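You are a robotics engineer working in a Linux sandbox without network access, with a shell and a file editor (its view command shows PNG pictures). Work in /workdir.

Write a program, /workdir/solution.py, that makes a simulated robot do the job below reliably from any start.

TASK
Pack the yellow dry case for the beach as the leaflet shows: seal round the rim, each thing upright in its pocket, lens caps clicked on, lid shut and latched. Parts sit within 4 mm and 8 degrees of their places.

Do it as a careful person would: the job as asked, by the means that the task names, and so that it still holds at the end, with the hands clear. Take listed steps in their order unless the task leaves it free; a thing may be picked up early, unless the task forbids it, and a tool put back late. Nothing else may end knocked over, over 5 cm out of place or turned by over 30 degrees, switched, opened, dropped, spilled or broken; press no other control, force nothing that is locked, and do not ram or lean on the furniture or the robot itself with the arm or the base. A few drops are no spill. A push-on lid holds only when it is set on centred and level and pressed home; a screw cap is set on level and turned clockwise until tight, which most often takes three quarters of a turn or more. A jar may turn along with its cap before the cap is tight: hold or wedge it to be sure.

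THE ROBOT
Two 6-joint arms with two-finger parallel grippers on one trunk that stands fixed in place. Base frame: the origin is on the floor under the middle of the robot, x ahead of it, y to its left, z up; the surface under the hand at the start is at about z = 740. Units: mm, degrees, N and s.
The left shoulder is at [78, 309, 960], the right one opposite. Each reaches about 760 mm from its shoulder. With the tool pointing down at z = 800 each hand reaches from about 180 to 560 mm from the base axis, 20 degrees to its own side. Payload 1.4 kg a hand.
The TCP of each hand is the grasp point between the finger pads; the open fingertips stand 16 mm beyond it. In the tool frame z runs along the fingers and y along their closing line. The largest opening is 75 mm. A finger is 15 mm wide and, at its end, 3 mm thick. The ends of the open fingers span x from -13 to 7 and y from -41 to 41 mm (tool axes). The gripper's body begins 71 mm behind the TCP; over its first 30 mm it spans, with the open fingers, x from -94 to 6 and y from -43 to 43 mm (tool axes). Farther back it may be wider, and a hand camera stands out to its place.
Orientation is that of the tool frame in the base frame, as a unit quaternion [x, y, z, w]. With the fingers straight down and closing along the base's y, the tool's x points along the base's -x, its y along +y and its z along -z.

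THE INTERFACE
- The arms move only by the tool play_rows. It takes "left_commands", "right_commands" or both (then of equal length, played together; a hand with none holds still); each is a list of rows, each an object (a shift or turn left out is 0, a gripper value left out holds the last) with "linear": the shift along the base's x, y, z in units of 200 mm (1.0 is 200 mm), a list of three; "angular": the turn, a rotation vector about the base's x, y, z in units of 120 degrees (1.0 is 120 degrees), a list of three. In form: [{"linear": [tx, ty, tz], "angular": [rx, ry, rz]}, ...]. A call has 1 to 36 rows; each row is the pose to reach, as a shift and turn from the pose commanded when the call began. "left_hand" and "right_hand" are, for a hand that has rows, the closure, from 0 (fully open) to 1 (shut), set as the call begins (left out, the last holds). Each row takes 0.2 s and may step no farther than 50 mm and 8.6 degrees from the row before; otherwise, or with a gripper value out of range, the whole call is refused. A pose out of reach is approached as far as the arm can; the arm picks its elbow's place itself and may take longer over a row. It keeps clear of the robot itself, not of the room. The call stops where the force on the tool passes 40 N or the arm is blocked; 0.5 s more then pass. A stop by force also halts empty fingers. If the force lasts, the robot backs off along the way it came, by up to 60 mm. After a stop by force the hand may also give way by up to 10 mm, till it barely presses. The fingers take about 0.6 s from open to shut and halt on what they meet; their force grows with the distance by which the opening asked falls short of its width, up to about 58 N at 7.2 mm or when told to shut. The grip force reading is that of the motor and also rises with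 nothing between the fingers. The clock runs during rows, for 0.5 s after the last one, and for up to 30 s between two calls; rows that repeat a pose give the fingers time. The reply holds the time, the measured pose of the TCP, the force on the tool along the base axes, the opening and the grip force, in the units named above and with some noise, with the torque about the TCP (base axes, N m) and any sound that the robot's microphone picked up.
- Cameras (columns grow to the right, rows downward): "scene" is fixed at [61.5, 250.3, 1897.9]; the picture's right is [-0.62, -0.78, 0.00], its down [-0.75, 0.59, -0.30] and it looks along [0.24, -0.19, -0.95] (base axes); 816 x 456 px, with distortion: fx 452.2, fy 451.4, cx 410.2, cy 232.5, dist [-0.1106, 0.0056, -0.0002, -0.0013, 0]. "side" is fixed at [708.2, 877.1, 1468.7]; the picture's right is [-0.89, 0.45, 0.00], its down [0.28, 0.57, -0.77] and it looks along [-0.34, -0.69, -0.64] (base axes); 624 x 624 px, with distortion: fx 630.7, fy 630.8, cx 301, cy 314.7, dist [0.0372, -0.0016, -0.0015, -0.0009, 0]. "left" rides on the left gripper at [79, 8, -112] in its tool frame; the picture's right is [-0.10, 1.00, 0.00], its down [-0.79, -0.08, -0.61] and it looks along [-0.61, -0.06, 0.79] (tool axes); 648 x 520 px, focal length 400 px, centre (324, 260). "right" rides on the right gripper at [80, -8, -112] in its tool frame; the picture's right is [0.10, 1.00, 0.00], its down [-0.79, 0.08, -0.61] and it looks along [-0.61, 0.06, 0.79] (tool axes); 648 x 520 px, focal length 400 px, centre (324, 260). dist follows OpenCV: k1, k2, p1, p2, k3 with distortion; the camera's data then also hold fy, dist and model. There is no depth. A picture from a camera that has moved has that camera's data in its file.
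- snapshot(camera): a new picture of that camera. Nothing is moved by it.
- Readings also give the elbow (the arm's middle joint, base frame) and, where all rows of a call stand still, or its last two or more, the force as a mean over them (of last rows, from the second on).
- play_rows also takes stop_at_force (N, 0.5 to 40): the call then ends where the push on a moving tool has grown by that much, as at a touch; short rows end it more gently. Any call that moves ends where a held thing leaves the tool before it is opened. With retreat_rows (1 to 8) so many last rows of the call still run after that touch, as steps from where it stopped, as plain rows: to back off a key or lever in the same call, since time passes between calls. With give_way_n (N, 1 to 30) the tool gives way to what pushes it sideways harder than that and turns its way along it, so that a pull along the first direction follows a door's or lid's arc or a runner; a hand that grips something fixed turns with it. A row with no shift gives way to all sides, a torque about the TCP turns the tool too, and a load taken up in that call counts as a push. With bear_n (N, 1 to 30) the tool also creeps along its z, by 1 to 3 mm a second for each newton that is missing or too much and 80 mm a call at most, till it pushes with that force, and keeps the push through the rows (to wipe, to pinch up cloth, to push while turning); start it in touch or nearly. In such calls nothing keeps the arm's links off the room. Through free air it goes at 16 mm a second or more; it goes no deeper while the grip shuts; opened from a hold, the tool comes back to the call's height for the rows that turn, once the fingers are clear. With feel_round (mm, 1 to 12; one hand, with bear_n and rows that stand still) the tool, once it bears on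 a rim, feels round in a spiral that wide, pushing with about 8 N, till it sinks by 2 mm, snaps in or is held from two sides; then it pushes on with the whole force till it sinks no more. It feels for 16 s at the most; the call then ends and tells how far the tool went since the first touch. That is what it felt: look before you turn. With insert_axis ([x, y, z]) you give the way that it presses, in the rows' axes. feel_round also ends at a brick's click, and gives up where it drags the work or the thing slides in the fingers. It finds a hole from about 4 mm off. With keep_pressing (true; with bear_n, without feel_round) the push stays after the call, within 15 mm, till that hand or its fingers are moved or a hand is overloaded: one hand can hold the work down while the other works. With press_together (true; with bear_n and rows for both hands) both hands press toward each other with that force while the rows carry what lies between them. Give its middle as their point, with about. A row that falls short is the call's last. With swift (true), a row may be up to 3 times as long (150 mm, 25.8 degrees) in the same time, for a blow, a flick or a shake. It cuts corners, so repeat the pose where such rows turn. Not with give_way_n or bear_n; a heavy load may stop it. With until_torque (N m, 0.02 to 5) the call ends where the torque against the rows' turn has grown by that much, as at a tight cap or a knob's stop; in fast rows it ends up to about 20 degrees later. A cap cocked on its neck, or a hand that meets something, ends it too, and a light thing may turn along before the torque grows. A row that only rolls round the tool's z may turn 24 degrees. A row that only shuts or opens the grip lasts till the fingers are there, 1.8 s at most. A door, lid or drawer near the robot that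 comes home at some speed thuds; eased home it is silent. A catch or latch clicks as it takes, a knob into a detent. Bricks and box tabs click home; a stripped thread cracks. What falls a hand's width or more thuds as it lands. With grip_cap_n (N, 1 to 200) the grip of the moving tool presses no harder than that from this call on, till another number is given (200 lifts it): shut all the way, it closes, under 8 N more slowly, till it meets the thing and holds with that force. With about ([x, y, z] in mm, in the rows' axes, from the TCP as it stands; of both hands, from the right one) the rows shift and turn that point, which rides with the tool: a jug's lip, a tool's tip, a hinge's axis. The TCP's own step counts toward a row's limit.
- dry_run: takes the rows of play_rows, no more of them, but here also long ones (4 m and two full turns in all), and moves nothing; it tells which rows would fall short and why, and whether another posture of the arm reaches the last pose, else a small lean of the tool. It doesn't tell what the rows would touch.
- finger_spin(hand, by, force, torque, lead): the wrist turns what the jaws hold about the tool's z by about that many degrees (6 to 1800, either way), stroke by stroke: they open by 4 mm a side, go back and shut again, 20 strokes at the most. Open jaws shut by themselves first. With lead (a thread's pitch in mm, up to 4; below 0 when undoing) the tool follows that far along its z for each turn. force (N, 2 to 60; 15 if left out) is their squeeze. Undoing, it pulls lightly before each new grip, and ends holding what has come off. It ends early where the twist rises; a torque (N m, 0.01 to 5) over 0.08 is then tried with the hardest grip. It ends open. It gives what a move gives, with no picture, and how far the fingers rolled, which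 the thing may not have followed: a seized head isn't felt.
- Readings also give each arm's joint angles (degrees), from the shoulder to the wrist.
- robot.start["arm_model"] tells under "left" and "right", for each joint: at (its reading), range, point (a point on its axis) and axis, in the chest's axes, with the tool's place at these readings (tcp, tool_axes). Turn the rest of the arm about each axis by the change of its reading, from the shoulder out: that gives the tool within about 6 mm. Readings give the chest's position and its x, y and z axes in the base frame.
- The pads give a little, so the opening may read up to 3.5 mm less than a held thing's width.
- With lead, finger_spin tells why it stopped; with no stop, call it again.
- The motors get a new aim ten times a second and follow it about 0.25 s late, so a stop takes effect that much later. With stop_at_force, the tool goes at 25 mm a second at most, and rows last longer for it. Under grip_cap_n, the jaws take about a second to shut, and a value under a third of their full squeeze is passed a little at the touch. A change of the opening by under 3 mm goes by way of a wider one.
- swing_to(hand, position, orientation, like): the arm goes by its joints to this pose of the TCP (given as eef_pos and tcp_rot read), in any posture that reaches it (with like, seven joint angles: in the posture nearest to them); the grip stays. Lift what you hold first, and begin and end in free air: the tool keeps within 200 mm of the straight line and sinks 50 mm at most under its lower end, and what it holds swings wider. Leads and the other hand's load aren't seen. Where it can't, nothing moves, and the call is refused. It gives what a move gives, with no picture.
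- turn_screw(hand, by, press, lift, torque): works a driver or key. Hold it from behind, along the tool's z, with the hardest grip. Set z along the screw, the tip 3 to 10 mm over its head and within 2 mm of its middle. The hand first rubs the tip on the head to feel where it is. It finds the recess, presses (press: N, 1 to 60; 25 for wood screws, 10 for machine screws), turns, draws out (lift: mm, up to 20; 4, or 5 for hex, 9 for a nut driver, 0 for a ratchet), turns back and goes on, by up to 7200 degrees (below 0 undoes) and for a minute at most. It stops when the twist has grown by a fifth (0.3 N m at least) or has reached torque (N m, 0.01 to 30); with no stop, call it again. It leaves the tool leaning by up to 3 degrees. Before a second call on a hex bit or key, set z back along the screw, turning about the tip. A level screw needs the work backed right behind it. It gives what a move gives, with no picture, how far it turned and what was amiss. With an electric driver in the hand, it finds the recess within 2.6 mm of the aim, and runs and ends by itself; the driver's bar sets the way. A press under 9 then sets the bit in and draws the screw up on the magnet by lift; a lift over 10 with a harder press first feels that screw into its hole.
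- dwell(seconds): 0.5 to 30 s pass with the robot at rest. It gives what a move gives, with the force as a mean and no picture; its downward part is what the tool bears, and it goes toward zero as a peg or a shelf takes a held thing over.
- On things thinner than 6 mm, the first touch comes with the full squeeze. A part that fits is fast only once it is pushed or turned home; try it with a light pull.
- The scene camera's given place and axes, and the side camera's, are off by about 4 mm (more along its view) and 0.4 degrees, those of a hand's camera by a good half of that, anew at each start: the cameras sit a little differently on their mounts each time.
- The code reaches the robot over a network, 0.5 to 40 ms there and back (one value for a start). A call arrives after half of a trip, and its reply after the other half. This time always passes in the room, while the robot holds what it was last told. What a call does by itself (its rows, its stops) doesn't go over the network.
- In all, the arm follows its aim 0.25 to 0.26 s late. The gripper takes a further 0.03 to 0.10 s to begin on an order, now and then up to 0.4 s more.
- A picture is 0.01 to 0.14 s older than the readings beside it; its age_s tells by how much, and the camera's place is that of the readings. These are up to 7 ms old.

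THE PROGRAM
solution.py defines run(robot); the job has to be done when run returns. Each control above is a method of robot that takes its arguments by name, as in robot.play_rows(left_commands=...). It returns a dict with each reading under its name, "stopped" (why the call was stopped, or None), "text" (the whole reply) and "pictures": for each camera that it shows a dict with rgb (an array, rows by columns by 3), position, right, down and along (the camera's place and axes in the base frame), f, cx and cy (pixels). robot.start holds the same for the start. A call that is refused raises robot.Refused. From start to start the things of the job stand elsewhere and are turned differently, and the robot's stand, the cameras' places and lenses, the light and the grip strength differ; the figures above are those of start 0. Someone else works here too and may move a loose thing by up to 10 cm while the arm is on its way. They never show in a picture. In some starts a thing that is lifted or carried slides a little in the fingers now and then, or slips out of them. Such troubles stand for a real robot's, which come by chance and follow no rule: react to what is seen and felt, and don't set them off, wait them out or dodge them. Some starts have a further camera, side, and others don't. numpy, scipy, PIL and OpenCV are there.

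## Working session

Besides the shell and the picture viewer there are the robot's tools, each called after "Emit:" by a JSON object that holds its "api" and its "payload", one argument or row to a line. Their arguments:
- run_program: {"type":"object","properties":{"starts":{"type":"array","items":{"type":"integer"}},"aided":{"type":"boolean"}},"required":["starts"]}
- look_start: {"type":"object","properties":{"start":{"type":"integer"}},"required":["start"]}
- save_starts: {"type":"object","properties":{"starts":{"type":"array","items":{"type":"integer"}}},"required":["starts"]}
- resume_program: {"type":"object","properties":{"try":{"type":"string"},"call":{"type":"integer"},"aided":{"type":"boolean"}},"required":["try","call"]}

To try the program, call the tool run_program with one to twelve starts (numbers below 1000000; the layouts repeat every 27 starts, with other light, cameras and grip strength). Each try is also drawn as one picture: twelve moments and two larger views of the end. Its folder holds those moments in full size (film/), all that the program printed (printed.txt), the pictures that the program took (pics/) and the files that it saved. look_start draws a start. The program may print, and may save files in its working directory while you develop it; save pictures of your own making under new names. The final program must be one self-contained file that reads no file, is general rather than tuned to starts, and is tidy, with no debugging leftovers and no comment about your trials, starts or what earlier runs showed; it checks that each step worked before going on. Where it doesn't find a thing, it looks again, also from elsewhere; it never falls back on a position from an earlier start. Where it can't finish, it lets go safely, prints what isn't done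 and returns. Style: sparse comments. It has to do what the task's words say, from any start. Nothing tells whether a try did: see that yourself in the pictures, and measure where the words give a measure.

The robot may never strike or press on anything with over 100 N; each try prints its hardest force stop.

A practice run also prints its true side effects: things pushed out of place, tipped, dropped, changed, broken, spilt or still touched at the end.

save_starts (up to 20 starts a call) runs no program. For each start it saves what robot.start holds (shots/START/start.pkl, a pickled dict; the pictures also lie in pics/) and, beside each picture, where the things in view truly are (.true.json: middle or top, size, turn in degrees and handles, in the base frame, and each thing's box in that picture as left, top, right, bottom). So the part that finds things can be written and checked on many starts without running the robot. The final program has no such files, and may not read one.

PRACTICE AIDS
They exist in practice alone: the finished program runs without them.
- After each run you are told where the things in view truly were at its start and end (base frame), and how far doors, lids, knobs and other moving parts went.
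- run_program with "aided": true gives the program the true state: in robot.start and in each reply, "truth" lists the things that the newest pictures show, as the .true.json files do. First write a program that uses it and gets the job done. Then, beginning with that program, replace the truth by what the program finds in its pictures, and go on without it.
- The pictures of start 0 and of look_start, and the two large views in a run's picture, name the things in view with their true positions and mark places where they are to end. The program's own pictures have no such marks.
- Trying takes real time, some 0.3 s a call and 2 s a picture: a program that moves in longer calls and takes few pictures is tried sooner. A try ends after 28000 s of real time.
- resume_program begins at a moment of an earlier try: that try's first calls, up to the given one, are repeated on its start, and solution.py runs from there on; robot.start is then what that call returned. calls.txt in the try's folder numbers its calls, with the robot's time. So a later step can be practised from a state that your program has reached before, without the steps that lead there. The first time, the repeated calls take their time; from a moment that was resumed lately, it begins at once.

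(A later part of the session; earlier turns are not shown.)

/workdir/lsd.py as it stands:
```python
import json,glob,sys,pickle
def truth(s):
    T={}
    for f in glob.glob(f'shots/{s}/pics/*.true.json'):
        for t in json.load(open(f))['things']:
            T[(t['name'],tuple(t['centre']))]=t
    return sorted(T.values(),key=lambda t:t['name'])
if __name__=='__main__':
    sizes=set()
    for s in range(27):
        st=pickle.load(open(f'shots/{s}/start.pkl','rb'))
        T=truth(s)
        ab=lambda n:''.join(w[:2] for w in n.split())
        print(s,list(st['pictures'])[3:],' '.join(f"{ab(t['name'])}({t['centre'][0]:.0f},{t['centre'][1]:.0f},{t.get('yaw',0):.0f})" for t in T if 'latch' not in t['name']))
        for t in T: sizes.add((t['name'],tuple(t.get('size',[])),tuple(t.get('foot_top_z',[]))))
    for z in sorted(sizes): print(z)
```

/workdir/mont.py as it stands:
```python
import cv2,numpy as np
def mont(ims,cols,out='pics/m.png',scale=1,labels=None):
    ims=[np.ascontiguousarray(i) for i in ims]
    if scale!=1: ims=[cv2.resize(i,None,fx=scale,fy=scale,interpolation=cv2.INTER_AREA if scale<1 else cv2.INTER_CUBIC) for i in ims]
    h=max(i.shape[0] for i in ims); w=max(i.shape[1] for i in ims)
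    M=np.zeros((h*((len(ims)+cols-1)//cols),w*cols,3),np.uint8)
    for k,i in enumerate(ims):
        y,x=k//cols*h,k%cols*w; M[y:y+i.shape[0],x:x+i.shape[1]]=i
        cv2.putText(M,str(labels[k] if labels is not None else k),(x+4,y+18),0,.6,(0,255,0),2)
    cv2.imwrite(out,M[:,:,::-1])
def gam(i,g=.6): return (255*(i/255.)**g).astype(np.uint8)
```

```bash
cd /workdir && sed -n 330,620p src/f_world.py; ls runs/039_start1005/pics | grep png | tr '\n' ' ' | sed 's/.png//g'; cat runs/039_start1005/pics/100*.json | head -40
```

```text
        def refined(T):
            tilts = (0.3, 0.3) if radius or bedded is not None else (5, 0.3) if sunk else (3, 3)
            spin = 0 if shape.is_round and abs(T[2, 2]) > 0.9 else 250 / shape.size.max()
            level = shift(*Thing(thing.name, T).foot) @ rot(2, yaw_of(T))
            return self.fit_thing(view, thing, T, screens, (2, 2, 1.2, *tilts, spin), level)

        fits = [(score + fit.quality, fit) for score, T in found[:3] for fit in [refined(T)]]
        merit, fit = max(fits, key=lambda f: f[0], default=(0, None))
        NOTE("spot", name=thing.name, radius=radius, merit=round(merit, 2), fit=fit)
        return (merit, fit.T) if fit and fit.quality > 0.45 else (0, None)

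    def spot(self, view, thing, radius=0, arm=None, least=1.22):
        """The thing's pose in this view; None if it is not there, or if what is there may as well be another."""
        screens = self.screens_near(thing, radius, arm)
        merit, T = self.match(view, thing, radius, screens)
        if merit > least and radius and thing.name in LOOK_ALIKES:
            rivals = [Thing(name, T) for name in LOOK_ALIKES if name != thing.name]
            least = max(self.match(view, rival, 0, screens)[0] for rival in rivals) + 0.1
        return T if merit > least else None

    def slot_of(self, thing):
        """The thing's pose in the stand's frame if it stands in a slot of its kind, or else None."""
        lies = inv(self.find("stand").T) @ thing.T
        for name, x, y in STAND_SLOTS:
            if name == thing.name and norm(lies[:2, 3] - (x, y)) < 25 and lean_of(lies) < 25 and self.sunk(thing) > 4:
                return flat(x, y, yaw_of(lies) - wrap(yaw_of(lies), 180), STAND_FLOOR_Z)
        return None

    def overlean(self, thing, poses):
        """How far pads at these poses lean the thing outward beyond its slot's play, which wedges it in the stand."""
        slot = self.slot_of(thing)
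        if slot is None:
            return 0
        outward = self.find("stand").T[:3, 1] * slot[1, 3]
        lean = -np.arcsin(poses[..., 2, 1] * np.sign(poses[..., :3, 1] @ outward)) / RAD
        return np.maximum(lean - SLOT_PLAY[thing.name], 0)

    def spot_in_slot(self, view, thing, slot, arm):
        """Seen edge-on, a thing in the stand is placed by the stand; its own edges only tell how it leans."""
        stand = self.find("stand")
        source = shape_source(view, BARE_STAND, self.screens(arm, [stand]))
        level, spread = flat(*stand.T[:2, 3], yaw_of(stand.T)), np.array([3, 3, 1.5, 0.4, 0.4, 1.5])
        starts = [Fit([source], level, spread * wide).T for wide in (1, (4, 4, 3, 1, 1, 2))]
        fit = max((Fit([source], T, spread) for T in starts), key=lambda f: f.quality)
        NOTE("slot", d=log6(inv(stand.T) @ fit.T), fit=fit)
        if fit.quality < 0.5:
            return None
        self.put(stand, fit.T)
        T, screens, play = fit.T @ slot, self.screens(arm, [thing]), (0.1, 0.7, 0.1, 4, 0.1, 0.5)
        fits = [self.fit_thing(view, thing, T @ rot(0, lean), screens, play, T) for lean in (0, -10, 10)]
        fit = max(fits, key=lambda f: f.quality + 0.15 * (f is fits[0]))
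        NOTE("spot", name=thing.name, fit=fit)
        return fit.T if fit.quality > 0.35 else None

    def likeness(self, view, thing, screens):
        """How much the picture looks like the thing, just where it is."""
        shape, foot = thing.shape, thing.foot
        found = search(view, shape, foot[:2], 3, [shift(*-foot) @ thing.T], fine_grain(view, thing), screens, foot[2],
                       self.ground(thing), by_edges=True)
        return found[0][0] if found else 0.2

    def guesses(self, view, thing, radius, screens):
        """Poses for a thing that may lie any way up on the table, the stand or the case, the best first."""
        shape, point, grain = thing.shape, thing.centre, fine_grain(view, thing)
        found = []
        for z, ground in [(TABLE_Z, GREY)] + [top for body, *top in self.shelves() if body.distance(point) < radius]:
            above = screens if z == TABLE_Z else self.above_shelves(screens)
            for rest in shape.tumbles(30):
                turns, lies_flat = turns_for(shape, grain, rest), abs(rest[2, :3]).max() > 0.99
                for score, T in search(view, shape, point[:2], radius, turns, grain, above, z, ground, by_edges=True):
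                    if T[0, 3] > self.front_x and self.surface(Thing(thing.name, T).centre)[0] == z:
                        found.append((score + 0.08 * lies_flat, T))
        return [T for _, T in sorted(found, key=lambda f: -f[0])[:10]]

    def weigh(self, view, thing, T, screens, eye, depth):
        """Refines a guessed pose, most freely along the ray from the eye; gives its merit and the new pose."""
        guess = Thing(thing.name, T)
        ray = guess.centre - eye
        heading, slant = np.arctan2(ray[1], ray[0]) / RAD, np.arccos(ray[2] / norm(ray)) / RAD
        pivot = shift(*guess.centre) @ rot(2, heading) @ rot(1, slant)
        spread = np.r_[2.3, 2.3, depth, np.full(3, min(400 / thing.shape.size[0], 6))]
        screens = screens if self.surface(guess.centre)[0] == TABLE_Z else self.above_shelves(screens)
        fit = self.fit_thing(view, thing, T, screens, spread, pivot)
        merit = self.likeness(view, Thing(thing.name, fit.T), screens) + fit.quality * min(fit.count / 30, 1)
        twins = [t.solids()[0] for t in self.loose + self.packed() if t.name == thing.name and t is not thing]
        points = (thing.balls(fit.T)[:, :3] + Thing(thing.name, fit.T).centre) / 2
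        borrowed = hidden(1.3 * points - 0.3 * view.eye, view.eye, map(solid_planes, twins)).mean()
        return merit - self.oddness(thing, fit.T) - 0.3 * borrowed, fit.T

    def spot_fallen(self, view, thing, radius, arm, hints=()):
        """The pose of a thing that may lie anyhow, tested and ranged by a second view; None if it is not there."""
        def is_hinted(T):
            return any(thing.is_alike(T, hint) for hint in hints)

        screens = [s for s in self.screens(arm, [thing]) if s.distance(thing.centre) < radius + 330]
        poses = self.guesses(view, thing, radius, screens)
        poses += [T for T in hints if norm(T[:2, 3] - thing.centre[:2]) < radius]
        firsts = sorted((self.weigh(view, thing, T, screens, view.eye, 5) for T in poses), key=lambda f: -f[0])
        firsts = [(merit, T) for k, (merit, T) in enumerate(firsts) if merit > 0.8 and (k < 5 or is_hinted(T))]
        NOTE("guess", name=thing.name, merits=np.array([100 * f[0] for f in firsts]))
        if not firsts:
            return None
        second = self.look_at(Thing(thing.name, firsts[0][1]).centre, 250, [thing], [view], arm)[1]
        self.follow_case(arm, second, thing)
        both = [(first + merit + 0.3 * is_hinted(T), T) for first, guess in firsts
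                for merit, T in [self.weigh(second, thing, guess, screens, view.eye, 10)]]
        merit, T = max(both, key=lambda f: f[0])
        laid = self.bedded(thing.name, T, 18)
        if laid is not None and not is_hinted(T):
            leaning, _ = self.match(second, Thing(thing.name, T), 0, screens)
            lying, laid = self.match(second, Thing(thing.name, laid), 0, screens)
            T = laid if lying > max(leaning - 0.15, 1) else T
        bedded = self.bedded(thing.name, T)
        NOTE("fallen", name=thing.name, merits=np.array([100 * f[0] for f in both]), at=Thing(thing.name, T).centre, up=T[2, :3], bedded=bedded is not None)
        return None if merit < 2.2 else T if bedded is None else bedded

    def oddness(self, thing, T):
        """What speaks against a pose: it leans, stands on its head, hangs in the air, or runs into something solid."""
        hollows = [Thing(name, self.case @ shift(x, y, z)) for name, x, y, z in set(POCKETS) - set(self.filled)]
        hollows += [Thing(name, self.find("stand").T @ shift(x, y, STAND_FLOOR_Z)) for name, x, y in STAND_SLOTS]
        balls, solids = thing.balls(T), self.fixtures([thing])
        outside = clearance(balls[:, None], [hollow.solids()[0] for hollow in hollows]) > 4
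        room = clearance(balls[:, None], solids)
        misfit = max(room.min() - 6, -room[outside].min(initial=0) - 6, 0)
        leans = outside.all() and self.bedded(thing.name, T) is None
        return min(misfit / 20, 0.4) + 0.15 * leans + 0.1 * (T[2, 2] < -0.5)

    def is_vacant(self, thing, T):
        """Whether the thing could stand at T without running into another."""
        but = [t for t in self.loose if t is thing or not t.is_sure] + self.riders(thing)
        balls = thing.balls(T)
        if thing.name != "seal":
            plan = np.vstack([balls, balls.mean(0)]) * (1, 1, 0, 0)
            balls = np.vstack([plan + (0, 0, TABLE_Z + z, 0) for z in (7, min(thing.shape.height, 35))])
        return T[0, 3] > self.front_x and clearance(balls[None], self.fixtures(but, lid=False)[4:])[0] > -5

    def find(self, name):
        return next((thing for thing in self.loose if thing.name == name), None)

    def put(self, thing, T):
        """Takes note of a new pose; what stands in the stand goes with it."""
        for rider in self.riders(thing):
            rider.T = T @ inv(thing.T) @ rider.T
        thing.T, thing.is_sure = T, True
        self.wall_y = min(self.wall_y, T[1, 3] - 235)

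    def check_others(self, view, arm, but=None):
        """Follows the things that stand in plain view, in case one has been moved."""
        for thing in self.loose:
            ray = thing.centre - view.eye
            if thing is but or not self.stands_free(thing) or norm(ray) > 480 or ray[2] > -0.5 * norm(ray):
                continue
            screens = self.screens(arm, [thing] + self.riders(thing))
            if view.sees(thing.balls(thing.T)[:, :3] + UP, screens).mean() > 0.8:
                for radius in (0, 115) if thing.is_sure else (25,):
                    T = self.spot(view, thing, radius, arm)
                    if T is not None:
                        self.put(thing, flat(*T[:2, 3], yaw_of(T)))
                        break

    def look_at(self, point, distance, but=(), earlier=(), arm=None):
        """A picture of the point from another side than the earlier ones; a thing is looked at aslant."""
        arm = arm or min(self.arms, key=lambda a: norm(point - a.base[:3, 3]))
        self.park(self.other(arm))
        poses = self.vantages(arm, point, (distance, distance + 50), but=but)
        eyes = (poses @ arm.mount)[:, :2, 3]
        apart = np.minimum(0.6 * distance, 2 * norm(eyes - point[:2], axis=1) + distance * (not but))
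        for view in earlier:
            apart = np.minimum(apart, norm(eyes - view.eye[:2], axis=1))
        arm.travel(poses[apart.argmax()], self.solids(arm), 75)
        return arm, arm.look()

    def leads(self, view, thing):
        """Likely upright poses of the thing anywhere on the table in the scene picture."""
        shape, grain = thing.shape, 5 if thing.shape.is_large else 3.2
        screens = self.screens(but=[t for t in self.loose if t is thing or not t.is_sure] + self.riders(thing))
        found = sweep(view, shape, (self.front_x, -560), (860, 920), 370, turns_for(shape, grain), grain, screens)
        return [f for f in found[:10] if self.is_vacant(thing, f[1])]

    def changes(self, thing):
        """Places where the scene picture has changed by about the thing's size, the likeliest first."""
        before, now = self.scene, self.view_scene()
        old, new = (cv2.GaussianBlur(view.tones, (0, 0), 0.8) for view in (before, now))
        change = np.maximum(new - cv2.dilate(old, None), cv2.erode(old, None) - new).max(2)
        x, y = np.mgrid[self.front_x - 20:900:4, -620:960:4]
        points = np.dstack([x, y, TABLE_Z + 15 + 0 * x])
        for body, z, _ in self.shelves():
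            points[body.distance(points) < 0, 2] = z + 12
        seen = now.sees(points.reshape(-1, 3), self.solids()[len(self.fixtures()):]).reshape(x.shape)
        change = np.clip(View.sample(change, now.project(points)) / 0.12 - 0.5, 0, 1) * seen
        change = cv2.GaussianBlur(change, (0, 0), thing.shape.size.max() / 10)
        peaks = (change >= cv2.dilate(change, np.ones((15, 15)))) & (change > max(0.25 * change.max(), 0.02))
        odds = change[peaks] / (1 + 3 * (norm(points[peaks, :2] - thing.origin, axis=1) < 15))
        NOTE("changes", at=points[peaks][np.argsort(-odds)[:4], :2].tolist(), odds=np.sort(100 * odds)[::-1][:4])
        return points[peaks][np.argsort(-odds)[:3]]

    def blind_spots(self, count):
        """Middles of the largest patches near the things that the scene camera does not see."""
        x, y = np.mgrid[self.front_x + 40:760:20, -500:850:20].reshape(2, -1)
        points = np.c_[x, y, TABLE_Z + 8 + 0 * x]
        points = points[clearance(np.c_[points, 0 * x][:, None], self.fixtures()[1:]) > 20]
        points = points[~self.scene.sees(points, self.screens())]
        weight = np.full(len(points), 0.02) + sum(np.exp(-norm(points - t.centre, axis=1) / 100) for t in self.loose)
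        near, spots = norm(points[:, None] - points, axis=2) < 110, []
        while len(spots) < count and weight.any():
            k = (near @ weight).argmax()
            spots.append(points[k])
            weight[near[k]] = 0
        return spots

    def likely_places(self, thing):
        """Points to look for a thing at, each with a radius: where the scene camera suggests, then everywhere."""
        last = [] if thing.T is None else [(thing.centre, 125)]
        if thing.is_sure:
            changes = [(point, 25 + 0.4 * thing.shape.size.max()) for point in self.changes(thing)]
            yield from changes + last + changes + [(apply(self.case, (0, 0, FOAM_Z)), 140)]
        yield from ((T[:3, 3], 70) for score, T in self.leads(self.view_scene(), thing)[:4] if score > 0.55)
        yield from last + [(point, 130) for point in self.blind_spots(3)]
        yield from ((T[:3, 3], 70) for _, T in self.leads(self.view_scene(-1), thing)[:3])
        yield from (((x, y, TABLE_Z), 130) for x in range(self.front_x + 90, 760, 190) for y in range(-420, 800, 200))

    def seek(self, thing, hints=()):
        """Finds a thing that is not where it was thought to be; the hints are poses that it may well have."""
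        last, views, stands = thing.T, [], thing.name == "stand" or not thing.is_sure
        riders = [(rider, inv(last) @ rider.T) for rider in self.riders(thing)]
        self.loose = [t for t in self.loose if t not in dict(riders)]
        for point, radius in self.likely_places(thing):
            thing.T = flat(*point[:2], 0, max(point[2] - thing.shape.height / 2, TABLE_Z))
            with suppress(Setback):
                arm, view = self.look_at(thing.centre, 400 if thing.name == "seal" else 290, [thing], views)
                views.append(view)
                self.follow_case(arm, view, thing)
                T = self.spot(view, thing, radius, arm, 1.3 if stands else 1.6)
                if T is None and not stands:
                    T = self.spot_fallen(view, thing, radius, arm, hints)
                    T = self.spot(view, thing, radius, arm, 1.3) if T is None else T
                if T is not None:
                    self.put(thing, T)
                    thing.may_be_upended |= lean_of(T) > 40
                    for rider, seat in riders:
                        rider.T = T @ seat
                        self.loose.append(rider)
                    self.check_others(view, arm, thing)
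                    return
        raise Setback("the %s is not to be found" % thing.name)

    def place_roughly(self):
        """Shares out the scene picture's best matches among the things; gives those that got none."""
        names = ["stand"] + [place[0] for place in PLACES if SHAPES[place[0]].turn != 360]
        found = sorted(((score + (name in names[:2]), name, T) for name in set(names)
                        for score, T in self.leads(self.scene, Thing(name, None))), key=lambda f: -f[0])
        for _, name, T in found:
            if name in names and self.is_vacant(Thing(name, T), T):
                names.remove(name)
                self.loose.append(Thing(name, T))
        return [Thing(name, None) for name in names]

    def survey(self):
        self.find_furniture()
        unplaced, before = self.place_roughly(), self.case
        for arm in self.arms:
            self.park(self.other(arm))
            self.calibrate(arm)
        self.scene_error = self.case @ inv(before)
        if self.leaflet is not None:
            self.leaflet = self.scene_error @ self.leaflet
        for thing in self.loose:
            thing.T, thing.is_sure = self.scene_error @ thing.T, False
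        doubtful = sorted(self.loose, key=lambda t: (t.name != "stand", t.T[1, 3]))
        for thing in doubtful:
            if not thing.is_sure:
                arm, view = self.look_at(thing.centre, 400 if thing.name == "seal" else 330, [thing])
                T = self.spot(view, thing, 25, arm)
                if T is not None:
                    self.put(thing, flat(*T[:2, 3], yaw_of(T)))
                    self.fill_stand(thing)
                self.check_others(view, arm, thing)
        self.loose = [thing for thing in self.loose if thing.is_sure]
        for thing in [t for t in doubtful if not t.is_sure] + unplaced:
            self.seek(thing)
            self.loose.append(thing)
            self.fill_stand(thing)

    def fill_stand(self, thing):
        if thing.name == "stand":
            self.loose += [Thing(name, thing.T @ shift(x, y, STAND_FLOOR_Z)) for name, x, y in STAND_SLOTS]
000_left 000_right 000_scene 000_side 004_scene 010_left 013_left 016_left 019_left 021_left 027_right 030_right 032_right 035_right 037_right 040_right 042_right 045_right 047_right 050_right 054_left 056_left 059_left 063_scene 067_right 069_right 073_left 075_left 079_scene 082_left 091_left 094_left 097_left 103_left 116_left 119_scene 121_left 129_left 131_left 133_left 144_left 146_scene 148_left 154_left 157_left 160_left 171_left 173_scene 175_left 181_left 183_left 186_left 197_left 199_scene 201_left 208_left 211_left 213_left 222_left 225_scene 227_left 233_left 235_left 238_left 249_left 252_scene 255_left 261_left 263_left 267_left 294_left 297_left 321_left 324_left 350_left 352_scene 354_left 362_left 364_left 367_left 378_left 380_scene 382_left 390_left 392_left 395_left 406_left 408_scene 411_right 417_right 424_scene 427_right 429_right 432_scene 434_left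 436_scene 439_left 442_right 444_right 447_scene 449_right 451_scene 454_right 456_right 459_left 461_left 465_scene 468_left 476_left 479_left 482_right 506_scene 508_left 510_scene 513_left 515_left 517_left 519_left 522_scene 524_left 526_scene 529_left 531_left 534_scene 536_left 538_scene 541_left 543_left 546_scene 548_left 550_scene 553_left 555_left 558_scene 560_left 562_scene 565_left 567_left 569_left 571_left 574_scene 577_right 579_right 582_left 584_left 587_scene 589_left 591_scene 594_left 596_left 599_scene 601_left 609_left 612_left 615_right 623_right 625_right 627_right 637_right 641_scene 643_right 651_right 653_right 656_right 666_right 668_scene 670_right 677_right 679_right 682_right 692_right 694_scene 696_right 703_right 705_right 708_right 718_right 720_scene 722_right 730_right 732_right 734_right 744_right 747_left 751_left 772_left 774_left 798_left cat: 'runs/039_start1005/pics/100*.json': No such file or directory
```

```bash
cd /workdir && cat > /tmp/mm.py <<'E'
import sys,cv2,numpy as np
d=sys.argv[1];names=sys.argv[3:];ims=[]
for n in names:
    import glob
    f=glob.glob(f'/workdir/runs/{d}/pics/{int(n):03d}_*.png')[0]
    im=cv2.imread(f);im=(255*(im/255.)**0.7).astype(np.uint8);im=cv2.resize(im,(432,346),interpolation=cv2.INTER_AREA)
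    cv2.putText(im,f.split('/')[-1][:-4],(4,16),0,0.55,(0,255,255),1);ims.append(im)
while len(ims)%4: ims.append(ims[0]*0)
cv2.imwrite(sys.argv[2],np.vstack([np.hstack(ims[i:i+4]) for i in range(0,len(ims),4)]))
E
cp /tmp/mm.py mm.py; python3 - 039_start1005 /tmp/a.png 406 411 417 427 429 434 439 442 444 449 454 456 459 461 468 476 < mm.py; ls runs/039_start1005/pics | head -12; cat runs/039_start1005/pics/427_right.json; cat lib.py | head -70
```

```text
000_left.json
000_left.png
000_right.json
000_right.png
000_scene.json
000_scene.png
000_side.json
000_side.png
004_scene.json
004_scene.png
010_left.json
010_left.png
{"position": [196.8, -222.1, 1092.6], "right": [-0.8886, 0.3823, -0.2535], "down": [0.2712, 0.8835, 0.3821], "along": [0.37, 0.2709, -0.8887], "f": 400.5, "cx": 324.0, "cy": 260.0, "age_s": 0.034}import glob,pickle,time,sys,json
_src=''.join(open(f).read() for f in sorted(glob.glob('/workdir/src/*.py')))
open('/tmp/_all.py','w').write(_src)
exec(compile(_src,'/tmp/_all.py','exec'))
from mont import *
from lsd import truth
np.set_printoptions(precision=2,suppress=True,linewidth=170)
NM={'wide lens':'wide lens','macro lens':'macro lens','large lens cap':'large cap','small lens cap':'small cap','orange power bank':'power bank','spare phone':'phone','spare battery':'battery','silica gel canister':'canister','pocket card reader':'card reader','camera card':'card','case seal':'seal','dry case':'case','slotted block':'stand'}
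def tT(t): return flat(*t['centre'][:2],t['yaw'],t['foot_top_z'][0])
def shot(s): return pickle.load(open(f'/workdir/shots/{s}/start.pkl','rb'))
def drawfit(f,k=0,size=330,pad=14):
    v=f.sources[k][0];ss=[s for s in f.sights(f.step) if s.view is v]
    if not ss: return cv2.resize(gam(v.picture['rgb']),(size,size))
    s=ss[0];o,w=s.measure(3);lo,hi=s.uv.min(0)-pad,s.uv.max(0)+pad;z=size/(hi-lo).max();c=(lo+hi)/2
    A=np.array([[-z,0,size/2+z*c[0]],[0,-z,size/2+z*c[1]]]);im=cv2.warpAffine(gam(v.picture['rgb'],.65),A,(size,size),flags=cv2.INTER_CUBIC)
    for u,e,ww in zip(s.uv@A[:,:2].T+A[:,2],o,w): cv2.circle(im,tuple((u*8).round().astype(int)),6,(0,255,0) if abs(e)<.8 and ww>.3 else (255,0,0),-1,cv2.LINE_AA,3)
    return im
def loadrun(name):
    d=(glob.glob(f'/workdir/runs/{name}') or sorted(glob.glob(f'/workdir/runs/{name}*')))[-1];D=pickle.load(open(d+'/log.pkl','rb'));D['dir']=d;D['calls']={e['n']:e for e in D['log'] if 'call' in e}
    return D
def getpic(D,n):
    if 'files' not in D:
        F=sorted((f for f in glob.glob(D['dir']+'/pics/*.png') if not f.split('/')[-1].startswith('000_')),key=lambda f:int(f.split('/')[-1].split('_')[0]))
        N=[k for k,e in D['calls'].items() if e.get('reply',{}).get('pictures')];D['files']=dict(zip(N[::-1],F[::-1]))
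    c,p=list(D['calls'][n]['reply']['pictures'].items())[0]
    return dict(p,rgb=cv2.imread(D['files'][n])[:,:,::-1].copy())
class Replay:
    """feeds recorded replies back in order"""
    class Refused(Exception): pass
    class End(BaseException): pass
    def __init__(s,D,upto=10**9): s.D=D;s.start=D['start'];s.n=0;s.upto=upto;s.log=[]
    def note(s,*a,**k): pass
    def __getattr__(s,name):
        def f(**k):
            s.n+=1;e=s.D['calls'].get(s.n)
            if e is None or s.n>s.upto or e['call']!=name: raise s.End(s.n,name)
            r=dict(e['reply'])
            if r.get('pictures'): r['pictures']={list(r['pictures'])[0]:getpic(s.D,s.n)}
            return r
        return f
def state_at(D,n):
    while n>0 and 'left_eef_pos' not in D['calls'][n].get('reply',{}): n-=1
    return D['calls'][n]['reply'] if n else D['start']
def snaps(D): return [(n,e['args']['camera']) for n,e in D['calls'].items() if e['call']=='snapshot']
def NOTE(*a,**k): pass
def restore(D,n=10**9):
    d=[e for e in D['log'] if e.get('world') and e['n']<=n][-1]['world'];w=World(Replay(D))
    for k,v in d.items():
        if k not in('robot','scene','state','arms','loose'): setattr(w,k,v)
    for a,x in zip(w.arms,d['arms']): vars(a).update(x)
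    w.loose=[Thing(*t) for t in d['loose']]
    return w
def viewat(D,w,n):
    w.state.update(state_at(D,n));a=w.arms[D['calls'][n]['args']['camera']=='right'];return a,a.view_of(getpic(D,n))
def recal(D,w):
    """new-model calibration for an old run"""
    class F: covariance=np.zeros((6,6))
    name,before,case,ev=[r for r in pickle.load(open('/tmp/kal.pkl','rb')) if D['dir'].endswith(r[0])][0]
    u=World(Replay(D));u.case=flat(*before[:2,3],yaw_of(before))
    for kind,h,read,seen,z in ev:
        if kind=='c':
            a=u.arms[h=='right'];v=F();v.read=read;v.T=a.true(read)@a.mount;f=F();f.T=a.true(read)@seen;u.correct(a,v,f)
    for a,b in zip(w.arms,u.arms): a.errors=b.errors
    w.case,w.covariance=u.case,u.covariance
    return w
def choose(w,place):
    th=[t for t in w.loose if t.name==place[0]];return choose_holds(w,th,place),th[0]
```

View /tmp/a.png

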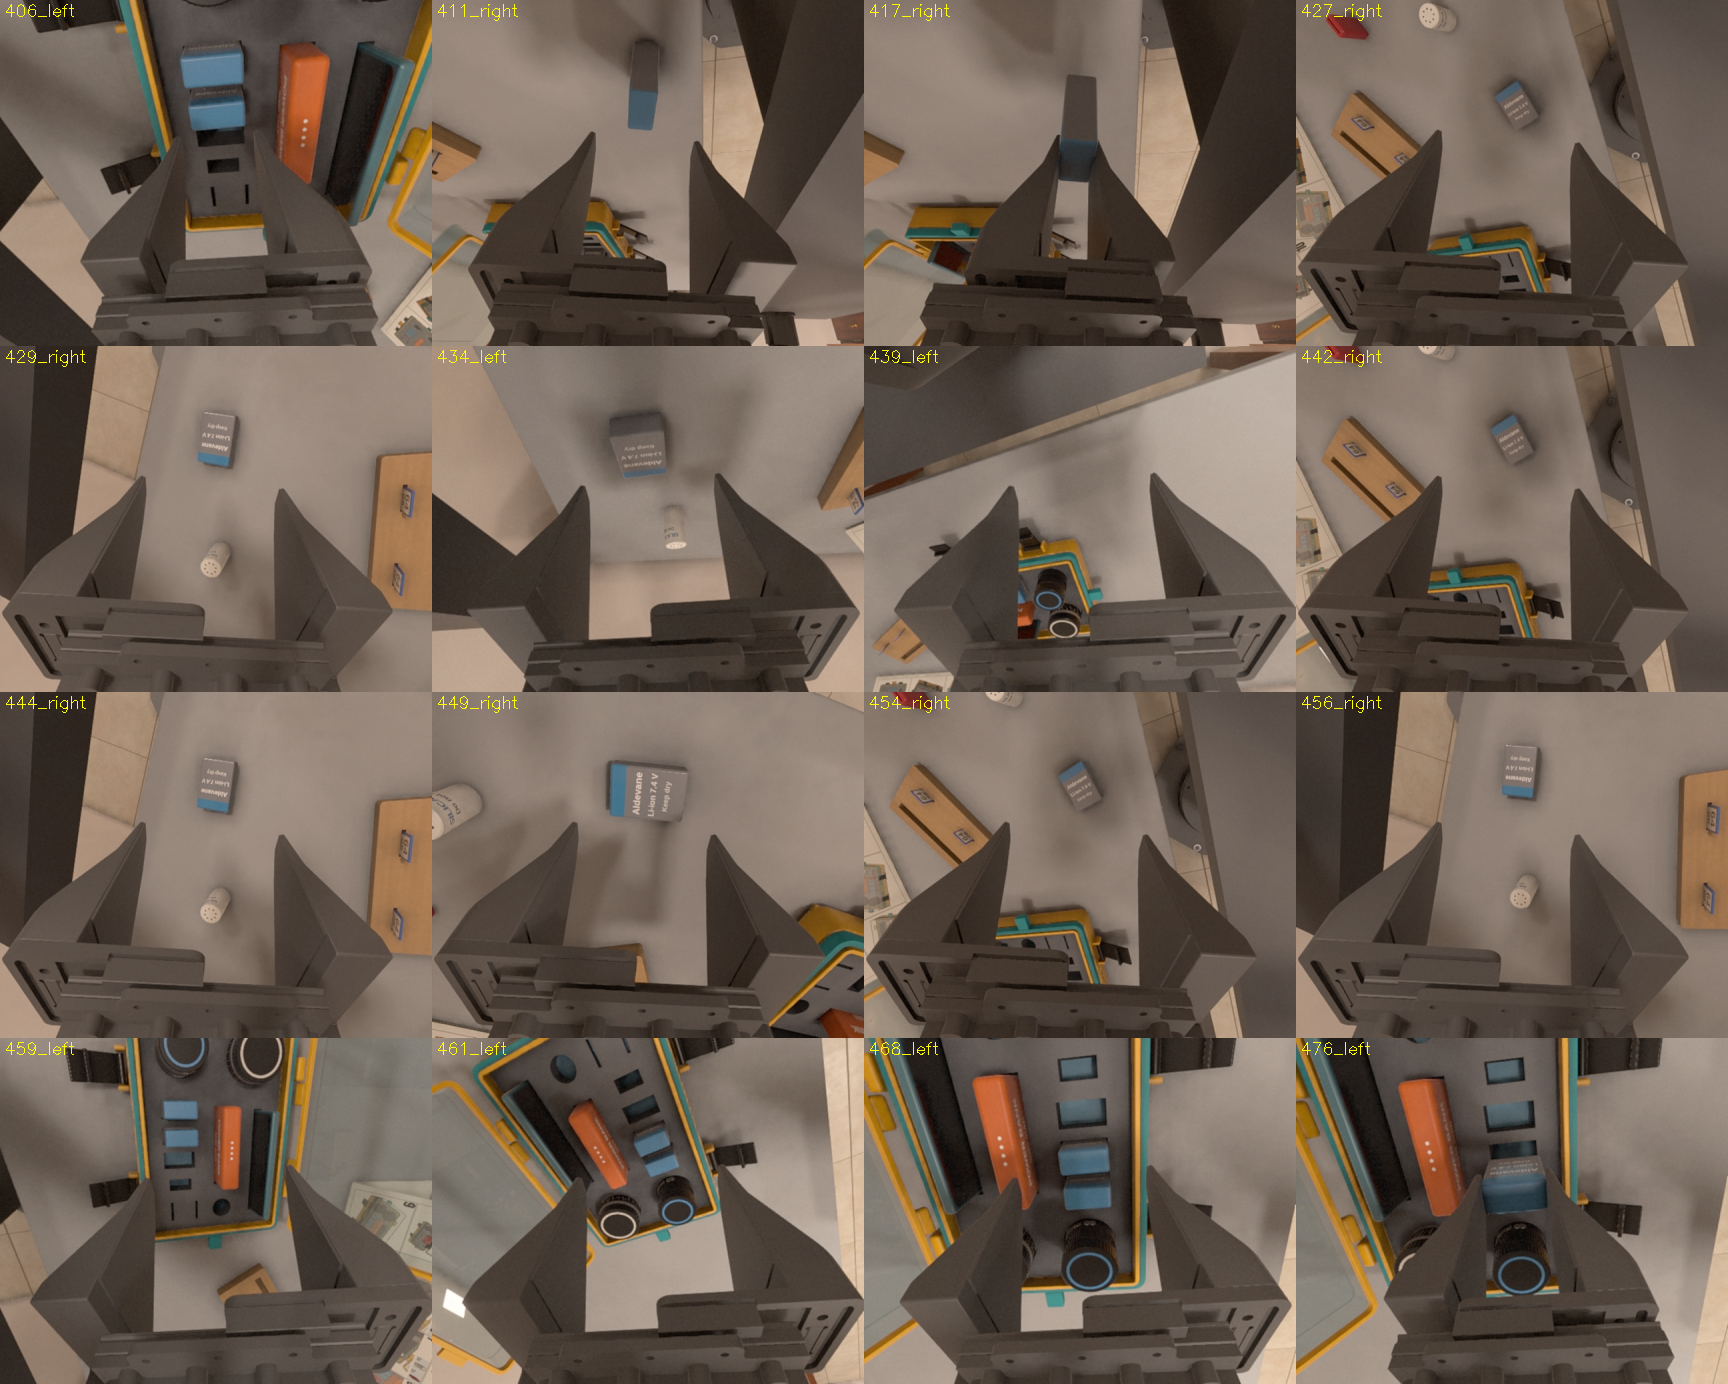

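```bash
cd /workdir && sed -n 1,400p src/d_vision.py
```

```text
# ---------------------------------------------------------------- seeing

def nominal_mount(hand):
    s = SIGN[hand]
    T = shift(79.53, -7.8 * s, -111.87 - 0.44 * s)
    axes = [[0.0974 * s, -0.787, -0.6092], [0.9952, 0.077 * s, 0.0597 * s], [0, -0.6121, 0.7908]]
    T[:3, :3] = Rotation.from_matrix(axes).as_matrix()
    return T


def camera_pose(picture):
    T = shift(*picture["position"])
    T[:3, :3] = Rotation.from_matrix(np.array([picture[k] for k in ("right", "down", "along")]).T).as_matrix()
    return T


TONES = np.array([[1 / 3, 1 / 3, 1 / 3], [1.6, -1.6, 0], [0, -1.6, 1.6]], np.float32)


def finger_planes(opening, grow):
    pieces = []
    for side in (-1, 1):
        for pair in zip(FINGER, FINGER[1:]):
            points = [(x, side * (opening / 2 + y), z) for z, edge, t in pair for x in (edge, 6) for y in (0, t)]
            pieces.append(ConvexHull(points).equations - [0, 0, 0, grow])
    return pieces + [ConvexHull(block(52, 26 + opening / 2, -75, -52, at=(-44, 0))).equations,
                     ConvexHull(block(52, 45, -120, -62, at=(-44, 0))).equations]


def solid_planes(solid, grow=2.0):
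    a = np.arange(0, 360, 30 if solid.is_round else 90) * RAD
    normals = np.vstack([np.c_[np.cos(a), np.sin(a), 0 * a], [(0, 0, 1), (0, 0, -1)]])
    reach = norm(normals * solid.half, axis=1) + grow
    return np.c_[normals, -reach] @ inv(solid.T)


def hidden(points, eye, bodies):
    """Which points lie behind one of the convex bodies, each given by its planes."""
    out = np.zeros(len(points), bool)
    for planes in bodies:
        rate = planes[:, :3] @ (points - eye).T
        t = -(planes @ np.r_[eye, 1])[:, None] / np.where(abs(rate) < 1e-9, 1e-9, rate)
        out |= np.where(rate < -1e-9, t, 0).max(0) < np.where(rate < -1e-9, 1, np.minimum(t, 1)).min(0)
    return out


class View:
    """A picture, balanced on the table's grey, with the camera's pose as best known."""

    def __init__(self, picture, T, mount=None, opening=0.0):
        self.picture, self.T, self.mount = picture, T, mount
        rgb = picture["rgb"].astype(np.float32)
        self.size = np.array(rgb.shape[1::-1])
        self.fingers = [] if mount is None else [planes @ mount for planes in finger_planes(opening, 1.5)]
        self.image = rgb / self.grey(rgb, opening)
        self.tones = self.image @ TONES.T - np.float32([1, 0, 0])
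        self.slopes = {}

    def grey(self, rgb, opening):
        if self.mount is None:
            x, y = np.mgrid[330:660:10, -300:600:10].reshape(2, -1)
            seed = pixels = self.sample(rgb, self.project(np.c_[x, y, TABLE_Z + 0 * x]))
        else:
            spots = [(6, s * (opening / 2 + 4), z) for s in (-1, 1) for z in range(-45, -15)]
            seed = self.sample(rgb, self.project(apply(self.T @ inv(self.mount), spots)))
            pixels = rgb[:260:4, ::4].reshape(-1, 3)
        grey = np.median(seed, 0) + 1
        for width in (0.12, 0.07, 0.05):
            tint = np.log((pixels + 1) / grey)
            off = abs(tint - tint.mean(1)[:, None]).max(1)
            neutral = pixels[off <= max(width, np.percentile(off, 10))]
            level = neutral.sum(1)
            grey = np.median(neutral[level >= np.percentile(level, 35)], 0) + 1
        return grey

    @staticmethod
    def sample(image, uv, method=cv2.INTER_LINEAR):
        grid = uv.astype(np.float32).reshape(len(uv), -1, 2)
        out = cv2.remap(image, grid, None, method, borderMode=cv2.BORDER_REPLICATE)
        return out.reshape(uv.shape[:-1] + image.shape[2:])

    @property
    def eye(self):
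        return self.T[:3, 3]

    def project(self, points):
        p = self.picture
        P = (np.asarray(points, float) - self.eye) @ self.T[:3, :3]
        depth = np.maximum(P[..., 2], 5)
        x, y = P[..., 0] / depth, P[..., 1] / depth
        if "dist" in p:
            k1, k2, p1, p2, k3 = p["dist"]
            r = np.minimum(x * x + y * y, 2.5)
            d = 1 + r * (k1 + r * (k2 + r * k3))
            x, y = x * d + 2 * p1 * x * y + p2 * (r + 2 * x * x), y * d + p1 * (r + 2 * y * y) + 2 * p2 * x * y
        return np.stack([x * p["f"] + p["cx"], y * p.get("fy", p["f"]) + p["cy"]], -1) - 0.5

    def sees(self, points, solids=()):
        uv = self.project(points)
        seen = ((uv > 4) & (uv < self.size - 5)).all(1)
        back = inv(self.T)
        bodies = [planes @ back for planes in self.fingers] + [solid_planes(s) for s in solids]
        seen[seen] = ~hidden(points[seen], self.eye, bodies)
        return seen

    def slope(self, blur):
        if blur not in self.slopes:
            soft = cv2.GaussianBlur(self.tones, (0, 0), blur)
            self.slopes[blur] = [cv2.Sobel(soft, -1, *order, scale=0.31 * blur) for order in ((1, 0), (0, 1))]
        return self.slopes[blur]


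def table_front(view, solids):
    """An x just short of where the floor's colour gives way to the table's grey."""
    x, y = np.mgrid[140:480:5, -420:760:10]
    points = np.dstack([x, y, TABLE_Z + 0 * x]).reshape(-1, 3)
    tones = View.sample(cv2.blur(view.tones, (3, 3)), view.project(points))
    seen, warmth = view.sees(points, solids), (tones[:, 1] - tones[:, 2]) / (1.01 + tones[:, 0])
    usual = np.median(np.r_[0, warmth[seen & (points[:, 0] > 390)]])
    votes = np.where((abs(warmth - usual) < 0.16) & (abs(tones[:, 0]) < 0.45), 1, -1) * seen
    return x[np.cumsum(votes.reshape(x.shape).sum(1) + 10).argmin(), 0] - 15


def facing_parts(shape, T, eye):
    local_eye, sheen = apply(inv(T), eye), shape.sheen * (1 - T[2, 2] ** 2)
    return [(apply(T, points), colour + sheen * (k == 0)) for k, (points, colour, side) in enumerate(shape.parts)
            if side is None or (local_eye - points[0]) @ side > 0.15 * norm(local_eye - points[0])]


def edge_field(image, faint):
    """The direction of the edge at each pixel as a doubled angle, fading out where it is faint."""
    gx, gy = (cv2.Sobel(image, -1, *order) for order in ((1, 0), (0, 1)))
    xx, yy, xy = (np.einsum("ijk,ijk->ij", a, b) for a, b in ((gx, gx), (gy, gy), (gx, gy)))
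    return np.dstack([xx - yy, 2 * xy]) / (xx + yy + np.float32(faint ** 2))[..., None]


def search(view, shape, centre, radius, turns, grain, solids=(), z=TABLE_Z, ground=GREY, by_edges=False):
    """Matches the painted shape against the picture, laid flat; gives (score, pose), best first."""
    level = z + 0.8 * abs(turns[0][2, :3]) @ shape.size
    eye = view.eye

    def laid(points):
        return (eye[:2] + (points - eye)[:, :2] * ((eye[2] - level) / (eye[2] - points[:, 2:])) - centre) / grain

    drawings = [[(laid(points), colour) for points, colour in facing_parts(shape, shift(*centre, z) @ turn, eye)]
                for turn in turns]
    every = np.vstack([points for drawing in drawings for points, _ in drawing])
    low, high = np.floor(every.min(0)).astype(int) - 5, np.ceil(every.max(0)).astype(int) + 6
    if (high - low).max() > 400:
        return []
    n = int(radius / grain) + 1
    x, y = np.meshgrid(np.arange(low[0] - n, high[0] + n), np.arange(low[1] - n, high[1] + n))
    grid = np.dstack([x * grain + centre[0], y * grain + centre[1], level + 0 * x])
    sparse = grid[::2, ::2]
    seen = view.sees(sparse.reshape(-1, 3), solids).reshape(sparse.shape[:2]).astype(np.float32)
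    seen = cv2.resize(seen, x.shape[::-1], interpolation=cv2.INTER_NEAREST)
    base = TONES @ ground - [1, 0, 0]
    picture = view.sample(view.tones, view.project(grid)) - base.astype(np.float32)
    field = edge_field(cv2.GaussianBlur(picture, (0, 0), 0.7), 0.1) * seen[..., None]
    picture = cv2.GaussianBlur(picture * seen[..., None], (0, 0), 0.7)
    power, light = (picture ** 2).sum(2), picture[..., 0].copy()

    def match(a, b):
        return cv2.matchTemplate(a, b, cv2.TM_CCORR)

    scores = []
    for drawing in drawings:
        canvas = np.zeros((*(3 * (high - low))[::-1], 4), np.float32)
        for points, colour in drawing:
            hull = cv2.convexHull(np.round(((points - low) * 3 + 1) * 8).astype(np.int32))
            cv2.fillConvexPoly(canvas, hull, [*(TONES @ (colour - ground)).tolist(), 1.0], shift=3)
        canvas = cv2.resize(canvas, tuple(high - low), interpolation=cv2.INTER_AREA)
        window = cv2.dilate((canvas[..., 3] > 0).astype(np.float32), np.ones((7, 7)))
        model = cv2.GaussianBlur(canvas[..., :3].copy(), (0, 0), 1.0)
        model[..., 0] -= model[..., 0].sum() / window.sum() * 0.7
        model *= window[..., None]
        own = (model ** 2).sum(2)
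        mean = match(light, window) / window.sum()
        shown = match(seen, own)
        common = match(picture, model) - 0.7 * mean * model[..., 0].sum()
        spread = match(power, window) - 0.91 * mean ** 2 * window.sum()
        score = 2 * common / (spread + 0.75 * shown + 0.25 * own.sum())
        if by_edges:
            edges = edge_field(canvas * np.float32([1, 1, 1, 0.5]), 1.2)
            own = norm(edges, axis=2)
            score = (score + match(field, edges) / (0.75 * match(seen, own) + 0.25 * own.sum())) / 2
        scores.append(score)
    best, which = np.max(scores, 0), np.argmax(scores, 0)
    peaks = np.argwhere((best >= cv2.dilate(best, np.ones((7, 7)))) & (best > 0.25))
    corner = shift(*np.subtract(centre, n * grain), z)
    found = [(float(best[i, j]), corner @ shift(j * grain, i * grain) @ turns[which[i, j]]) for i, j in peaks]
    return sorted(found, key=lambda f: -f[0])[:6]


def turns_for(shape, grain, rest=np.eye(4)):
    step = np.clip(4.5 * grain / shape.size.max() / RAD, 3, 20)
    turn = shape.turn if abs(rest[2, 2]) > 0.99 else 360
    return rot(2, np.linspace(0, turn, int(turn / step) + 1, endpoint=False)) @ rest


def sweep(view, shape, low, high, cell, turns, grain, solids):
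    """Searches a rectangle of the table, cell by cell, as perspective changes the shape's look."""
    low, span = np.array(low, float), np.subtract(high, low)
    count = np.ceil(span / cell).astype(int)
    size = span / count
    found = [f for index in np.ndindex(*count)
             for f in search(view, shape, low + size * index + size / 2, size.max() / 2 + grain, turns, grain, solids)]
    kept = []
    for score, T in sorted(found, key=lambda f: -f[0]):
        if (T[:2, 3] > low).all() and (T[:2, 3] < high).all() and all(norm(T[:2, 3] - K[:2, 3]) > 22 for _, K in kept):
            kept.append((score, T))
    return kept


# An edge sample is a row of: point, tangent, outward direction, change of colour going outward.
# A change of zero stands for any change.

def outline(view, shape, T, ground=GREY, spacing=4.0):
    """Edge samples, in the shape's frame, along the visible borders of its painted parts."""
    hulls = []
    for points, colour in facing_parts(shape, T, view.eye):
        uv = view.project(points)
        order = cv2.convexHull(uv.astype(np.float32), returnPoints=False)[:, 0]
        step = np.roll(uv[order], -1, 0) - uv[order]
        length = norm(step, axis=1) + 1e-9
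        hulls.append((points[order], uv[order], step[:, ::-1] * [1, -1] / length[:, None], length, colour))
    rows = [np.zeros((0, 12))]
    for k, (points, uv, normal, length, colour) in enumerate(hulls):
        if len(points) < 3:
            continue
        # The short ends of a thin outline are sampled more densely, or they would have no say.
        spread = 2 * normal.T @ (normal * length[:, None]) / length.sum() + 0.05 * np.eye(2)
        length = length * (normal @ inv(spread) * normal).sum(1) ** 0.6 + 1e-9
        ends = np.cumsum(length)
        along = np.arange(spacing / 2, ends[-1], max(spacing, ends[-1] / 250))
        i = np.searchsorted(ends, along)
        tangent = np.roll(points, -1, 0)[i] - points[i]
        P = points[i] + tangent * (1 - (ends[i] - along) / length[i])[:, None]
        spot = view.project(P)
        beyond, keep = np.tile(np.array(ground, float), (len(P), 1)), np.ones(len(P), bool)
        for j, (_, other, other_normal, _, other_colour) in enumerate(hulls):
            probe = spot + normal[i] * np.reshape([1.5] if j < k else [-1.5, 0.5], (-1, 1, 1))
            inside = ((probe @ other_normal.T - (other * other_normal).sum(1)) < 0).all(2).any(0)
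            if j < k:
                beyond[inside] = other_colour
            elif j > k:
                keep &= ~inside
        keep &= abs(beyond - colour).max(1) > 0.01
        outward = normal[i] @ view.T[:3, :2].T
        tangent /= norm(tangent, axis=1)[:, None] + 1e-9
        rows.append(np.c_[apply(inv(T), P), tangent @ T[:3, :3], outward @ T[:3, :3], beyond - colour][keep])
    return np.vstack(rows)


def rectangle_edges(at, half, z, change, spacing=3.0, corner=1.5):
    rows = []
    for axis, side in itertools.product((0, 1), (-1, 1)):
        out, along = side * np.eye(3)[axis], np.eye(3)[1 - axis]
        span = max(half[1 - axis] - corner, 0)
        rows += [[*(np.r_[at, z] + out * half[axis] + along * t), *along, *out, *change]
                 for t in np.linspace(-span, span, int(2 * span / spacing) + 1)]
    return np.array(rows)


def circle_edges(at, r, z, change, spacing=3.0):
    return np.array([[at[0] + r * np.cos(a), at[1] + r * np.sin(a), z, -np.sin(a), np.cos(a), 0,
                      np.cos(a), np.sin(a), 0, *change] for a in np.arange(0, 2 * np.pi, spacing / r)])


def pocket_edges(name, x, y, z, change):
    shape = SHAPES[name]
    half = shape.size[:2] / 2 + (0.87, 0.57 if name == "card" else 0.87)
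    if shape.is_round:
        return circle_edges((x, y), half[0], z, change)
    return rectangle_edges((x, y), half, z, change, *((1.2, 0.9) if name == "card" else ()))


def facing(eye, E):
    """How far outside of each edge the eye is, against its height above it."""
    return ((eye - E[:, :3]) * E[:, 6:9]).sum(1) / (eye[2] - E[:, 2])


def case_edges(eye, filled):
    """Edge samples of the open case as seen from a point in its frame."""
    def crossing(E, z):
        return E[:, :2] + (eye - E[:, :3])[:, :2] * ((z - E[:, 2:3]) / (eye[2] - E[:, 2:3]))

    def over_lip(E):
        return (abs(crossing(E, LIP_Z)) < np.subtract(LIP, 2)).all(1)

    def plain(E):
        return (E[:, 7] < 0.5) & (abs(abs(E[:, 0]) - LATCH_X) > 32)

    rows, sealed = [], PLACES[0] in filled
    for place in POCKETS:
        if place not in filled:
            name, x, y, floor = place
            E = pocket_edges(name, x, y, FOAM_Z, np.subtract(FOAM, POCKET_DARK) * [1.1, 0.95, 0.85])
            rows.append(E[over_lip(E)])
            E = pocket_edges(name, x, y, floor + 0.5, np.subtract(POCKET_DARK, POCKET_FLOOR))[::2]
            off = (crossing(E, FOAM_Z) - (x, y)) / np.maximum(SHAPES[name].size[:2] / 2 - 2, 1e-3)
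            rows.append(E[over_lip(E) & (norm(off, 2 if SHAPES[name].is_round else np.inf, axis=1) < 1)])
    E = rectangle_edges((0, 0), LIP, LIP_Z, np.subtract(YELLOW, FOAM), 5, 10)
    rows.append(E[facing(eye, E) > 0.03])
    E = rectangle_edges((0, 0), LIP, FOAM_Z, np.subtract(YELLOW, FOAM), 5, 10)
    rows.append(E[(facing(eye, E) < -0.2) & over_lip(E)])
    E = rectangle_edges((0, 0), BODY, 7.1, np.subtract(FOAM, YELLOW), 7, 16)
    rows.append(E[(facing(eye, E) > 0.1) & plain(E) & ((abs(E[:, 1]) > 45) | (not sealed))])
    if sealed:
        E = rectangle_edges((0, 0), np.subtract(LIP_OUTER, 0.3), LIP_Z, np.subtract(TEAL, YELLOW), 5, 12)
        rows.append(E[facing(eye, E) < -0.05])
    else:
        E = rectangle_edges((0, 0), BODY, LEDGE_Z - 1.2, np.subtract(GREY, YELLOW), 7, 16)
        rows.append(E[(facing(eye, E) < -0.03) & (facing(eye, E) > -0.45) & plain(E)])
    return np.vstack(rows)


def shut_case_edges(eye):
    """The same for the shut case, whose clear lid pales what lies under it."""
    pale = np.subtract(GREY, YELLOW)
    E = rectangle_edges((0, 0), (135, 92), 57, 0.3 * pale, 5, 12)
    rows = [E[facing(eye, E) < 0]]
    for z, side in ((56, -1), (48, 1)):
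        E = rectangle_edges((0, -103), (22, 7.6), z, pale, 1.2, 2.5)
        rows.append(E[(side * facing(eye, E) > 0) & (E[:, 7] < 0.5)])
    for z, side in ((48, -1), (LEDGE_Z, 1)):
        E = rectangle_edges((0, 0), (136, 93), z, side * np.subtract(YELLOW, TEAL), 5, 12)
        rows.append(E[(facing(eye, E) > 0.25) & (abs(E[:, 0]) > 95) & (abs(E[:, 1]) > 25)])
    for name, x, y, z in PLACES:
        if "cap" in name:
            rows += [circle_edges((x, y), SHAPES[name].size[0] / 2 - inset, z + 13, np.full(3, change), 8)
                     for inset, change in ((4.9, -0.3), (7.3, 0.3))]
    return np.vstack(rows)


class Sight:
    """Edge samples as one view shows them, and how they move with the pose's free terms."""

    def __init__(self, view, edges, T, pivot, basis):
        self.view = view
        P = apply(T, edges[:, :3])
        self.uv = view.project(P)
        tangent, outward = (view.project(P + 0.1 * edges[:, k:k + 3] @ T[:3, :3].T) - self.uv for k in (3, 6))
        self.tangent = tangent / (norm(tangent, axis=1)[:, None] + 1e-12)
        self.normal = self.tangent[:, ::-1] * [1, -1]
        self.normal *= np.where((self.normal * outward).sum(1) < 0, -1, 1)[:, None]
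        change = edges[:, 9:] @ TONES.T
        self.is_any = ~change.any(1)
        self.contrast = np.where(self.is_any, 0.15, norm(change, axis=1))
        self.change = (change / self.contrast[:, None]).astype(np.float32)
        self.flow = np.stack([view.project(apply(pivot @ exp6(b * 1e-3) @ inv(pivot), P)) - self.uv
                              for b in basis], -1) * 1e3
        self.rate = (self.flow * self.normal[..., None]).sum(1)

    def strength(self, slopes, pick=slice(None)):
        """The part of the slopes of colour that goes the expected way."""
        either = np.sqrt(np.einsum("...i,...i", slopes, slopes))
        return np.where(self.is_any[pick, None], either, (slopes @ self.change[pick, :, None])[..., 0])

    def support(self, trials, blur):
        """How well the picture's slopes agree with the edges, for each trial step."""
        pick = slice(None, None, len(self.uv) // 110 + 1)
        uv = self.uv[pick, None] + (self.flow[pick] @ trials.T).transpose(0, 2, 1)
        gx, gy = (View.sample(g, uv, cv2.INTER_NEAREST) for g in self.view.slope(blur))
        nx, ny = self.normal[pick].T[..., None, None].astype(np.float32)
        across, along = self.strength(gx * nx + gy * ny, pick), self.strength(gx * ny - gy * nx, pick)
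        faint = np.where(self.is_any[pick, None], 0.005, 0.02)
        return (across * abs(across) / (across ** 2 + along ** 2 + faint)).clip(-0.2).sum(0)

    def measure(self, reach):
        """Offset of the likeliest edge along each normal, and its weight."""
        k = np.arange(-reach - 1.5, reach + 1.51, 0.5)
        line = self.uv[:, None] + k[:, None] * self.normal[:, None]
        profile = sum(View.sample(self.view.tones, line + a * self.tangent[:, None], cv2.INTER_CUBIC)
                      for a in (-1.2, 0, 1.2)) / 3
        slope = self.strength(profile[:, 4:] - profile[:, :-4])
        before, at, after, k = slope[:, :-2], slope[:, 1:-1], slope[:, 2:], k[3:-3]
        peak = np.maximum(at, 0) * (at > before) * (at >= after)
        best = np.arange(len(peak)), (np.sqrt(peak) * np.exp(-0.5 * (k / reach) ** 2)).argmax(1)
        fine = np.clip((before - after)[best] / ((before - 2 * at + after)[best] - 1e-6), -1, 1) / 4
        return k[best[1]] + fine, np.clip(peak[best] / (0.05 + 0.18 * self.contrast) - 0.15, 0, 1)


class Fit:
    """Fits a pose to edges in one or more views.

    Each source is (view, frame, edges); the model stands at frame @ T, and edges(view, frame @ T)
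    gives its visible samples. T may shift and turn in the pivot's frame with the given spreads.
    """

    def __init__(self, sources, T, spread, pivot=None):
        self.sources, self.start, self.pivot = sources, T, T if pivot is None else pivot
        self.basis = np.diag(np.array(spread, float))
        self.T, self.quality, self.count, self.step, self.information = T, 0.0, 0, np.zeros(6), np.eye(6)
        sights = self.sights(self.step)
        if sum(len(s.uv) for s in sights) < 12:
            return
        results = [self.polish(step) for step in self.explore(sights)]
```

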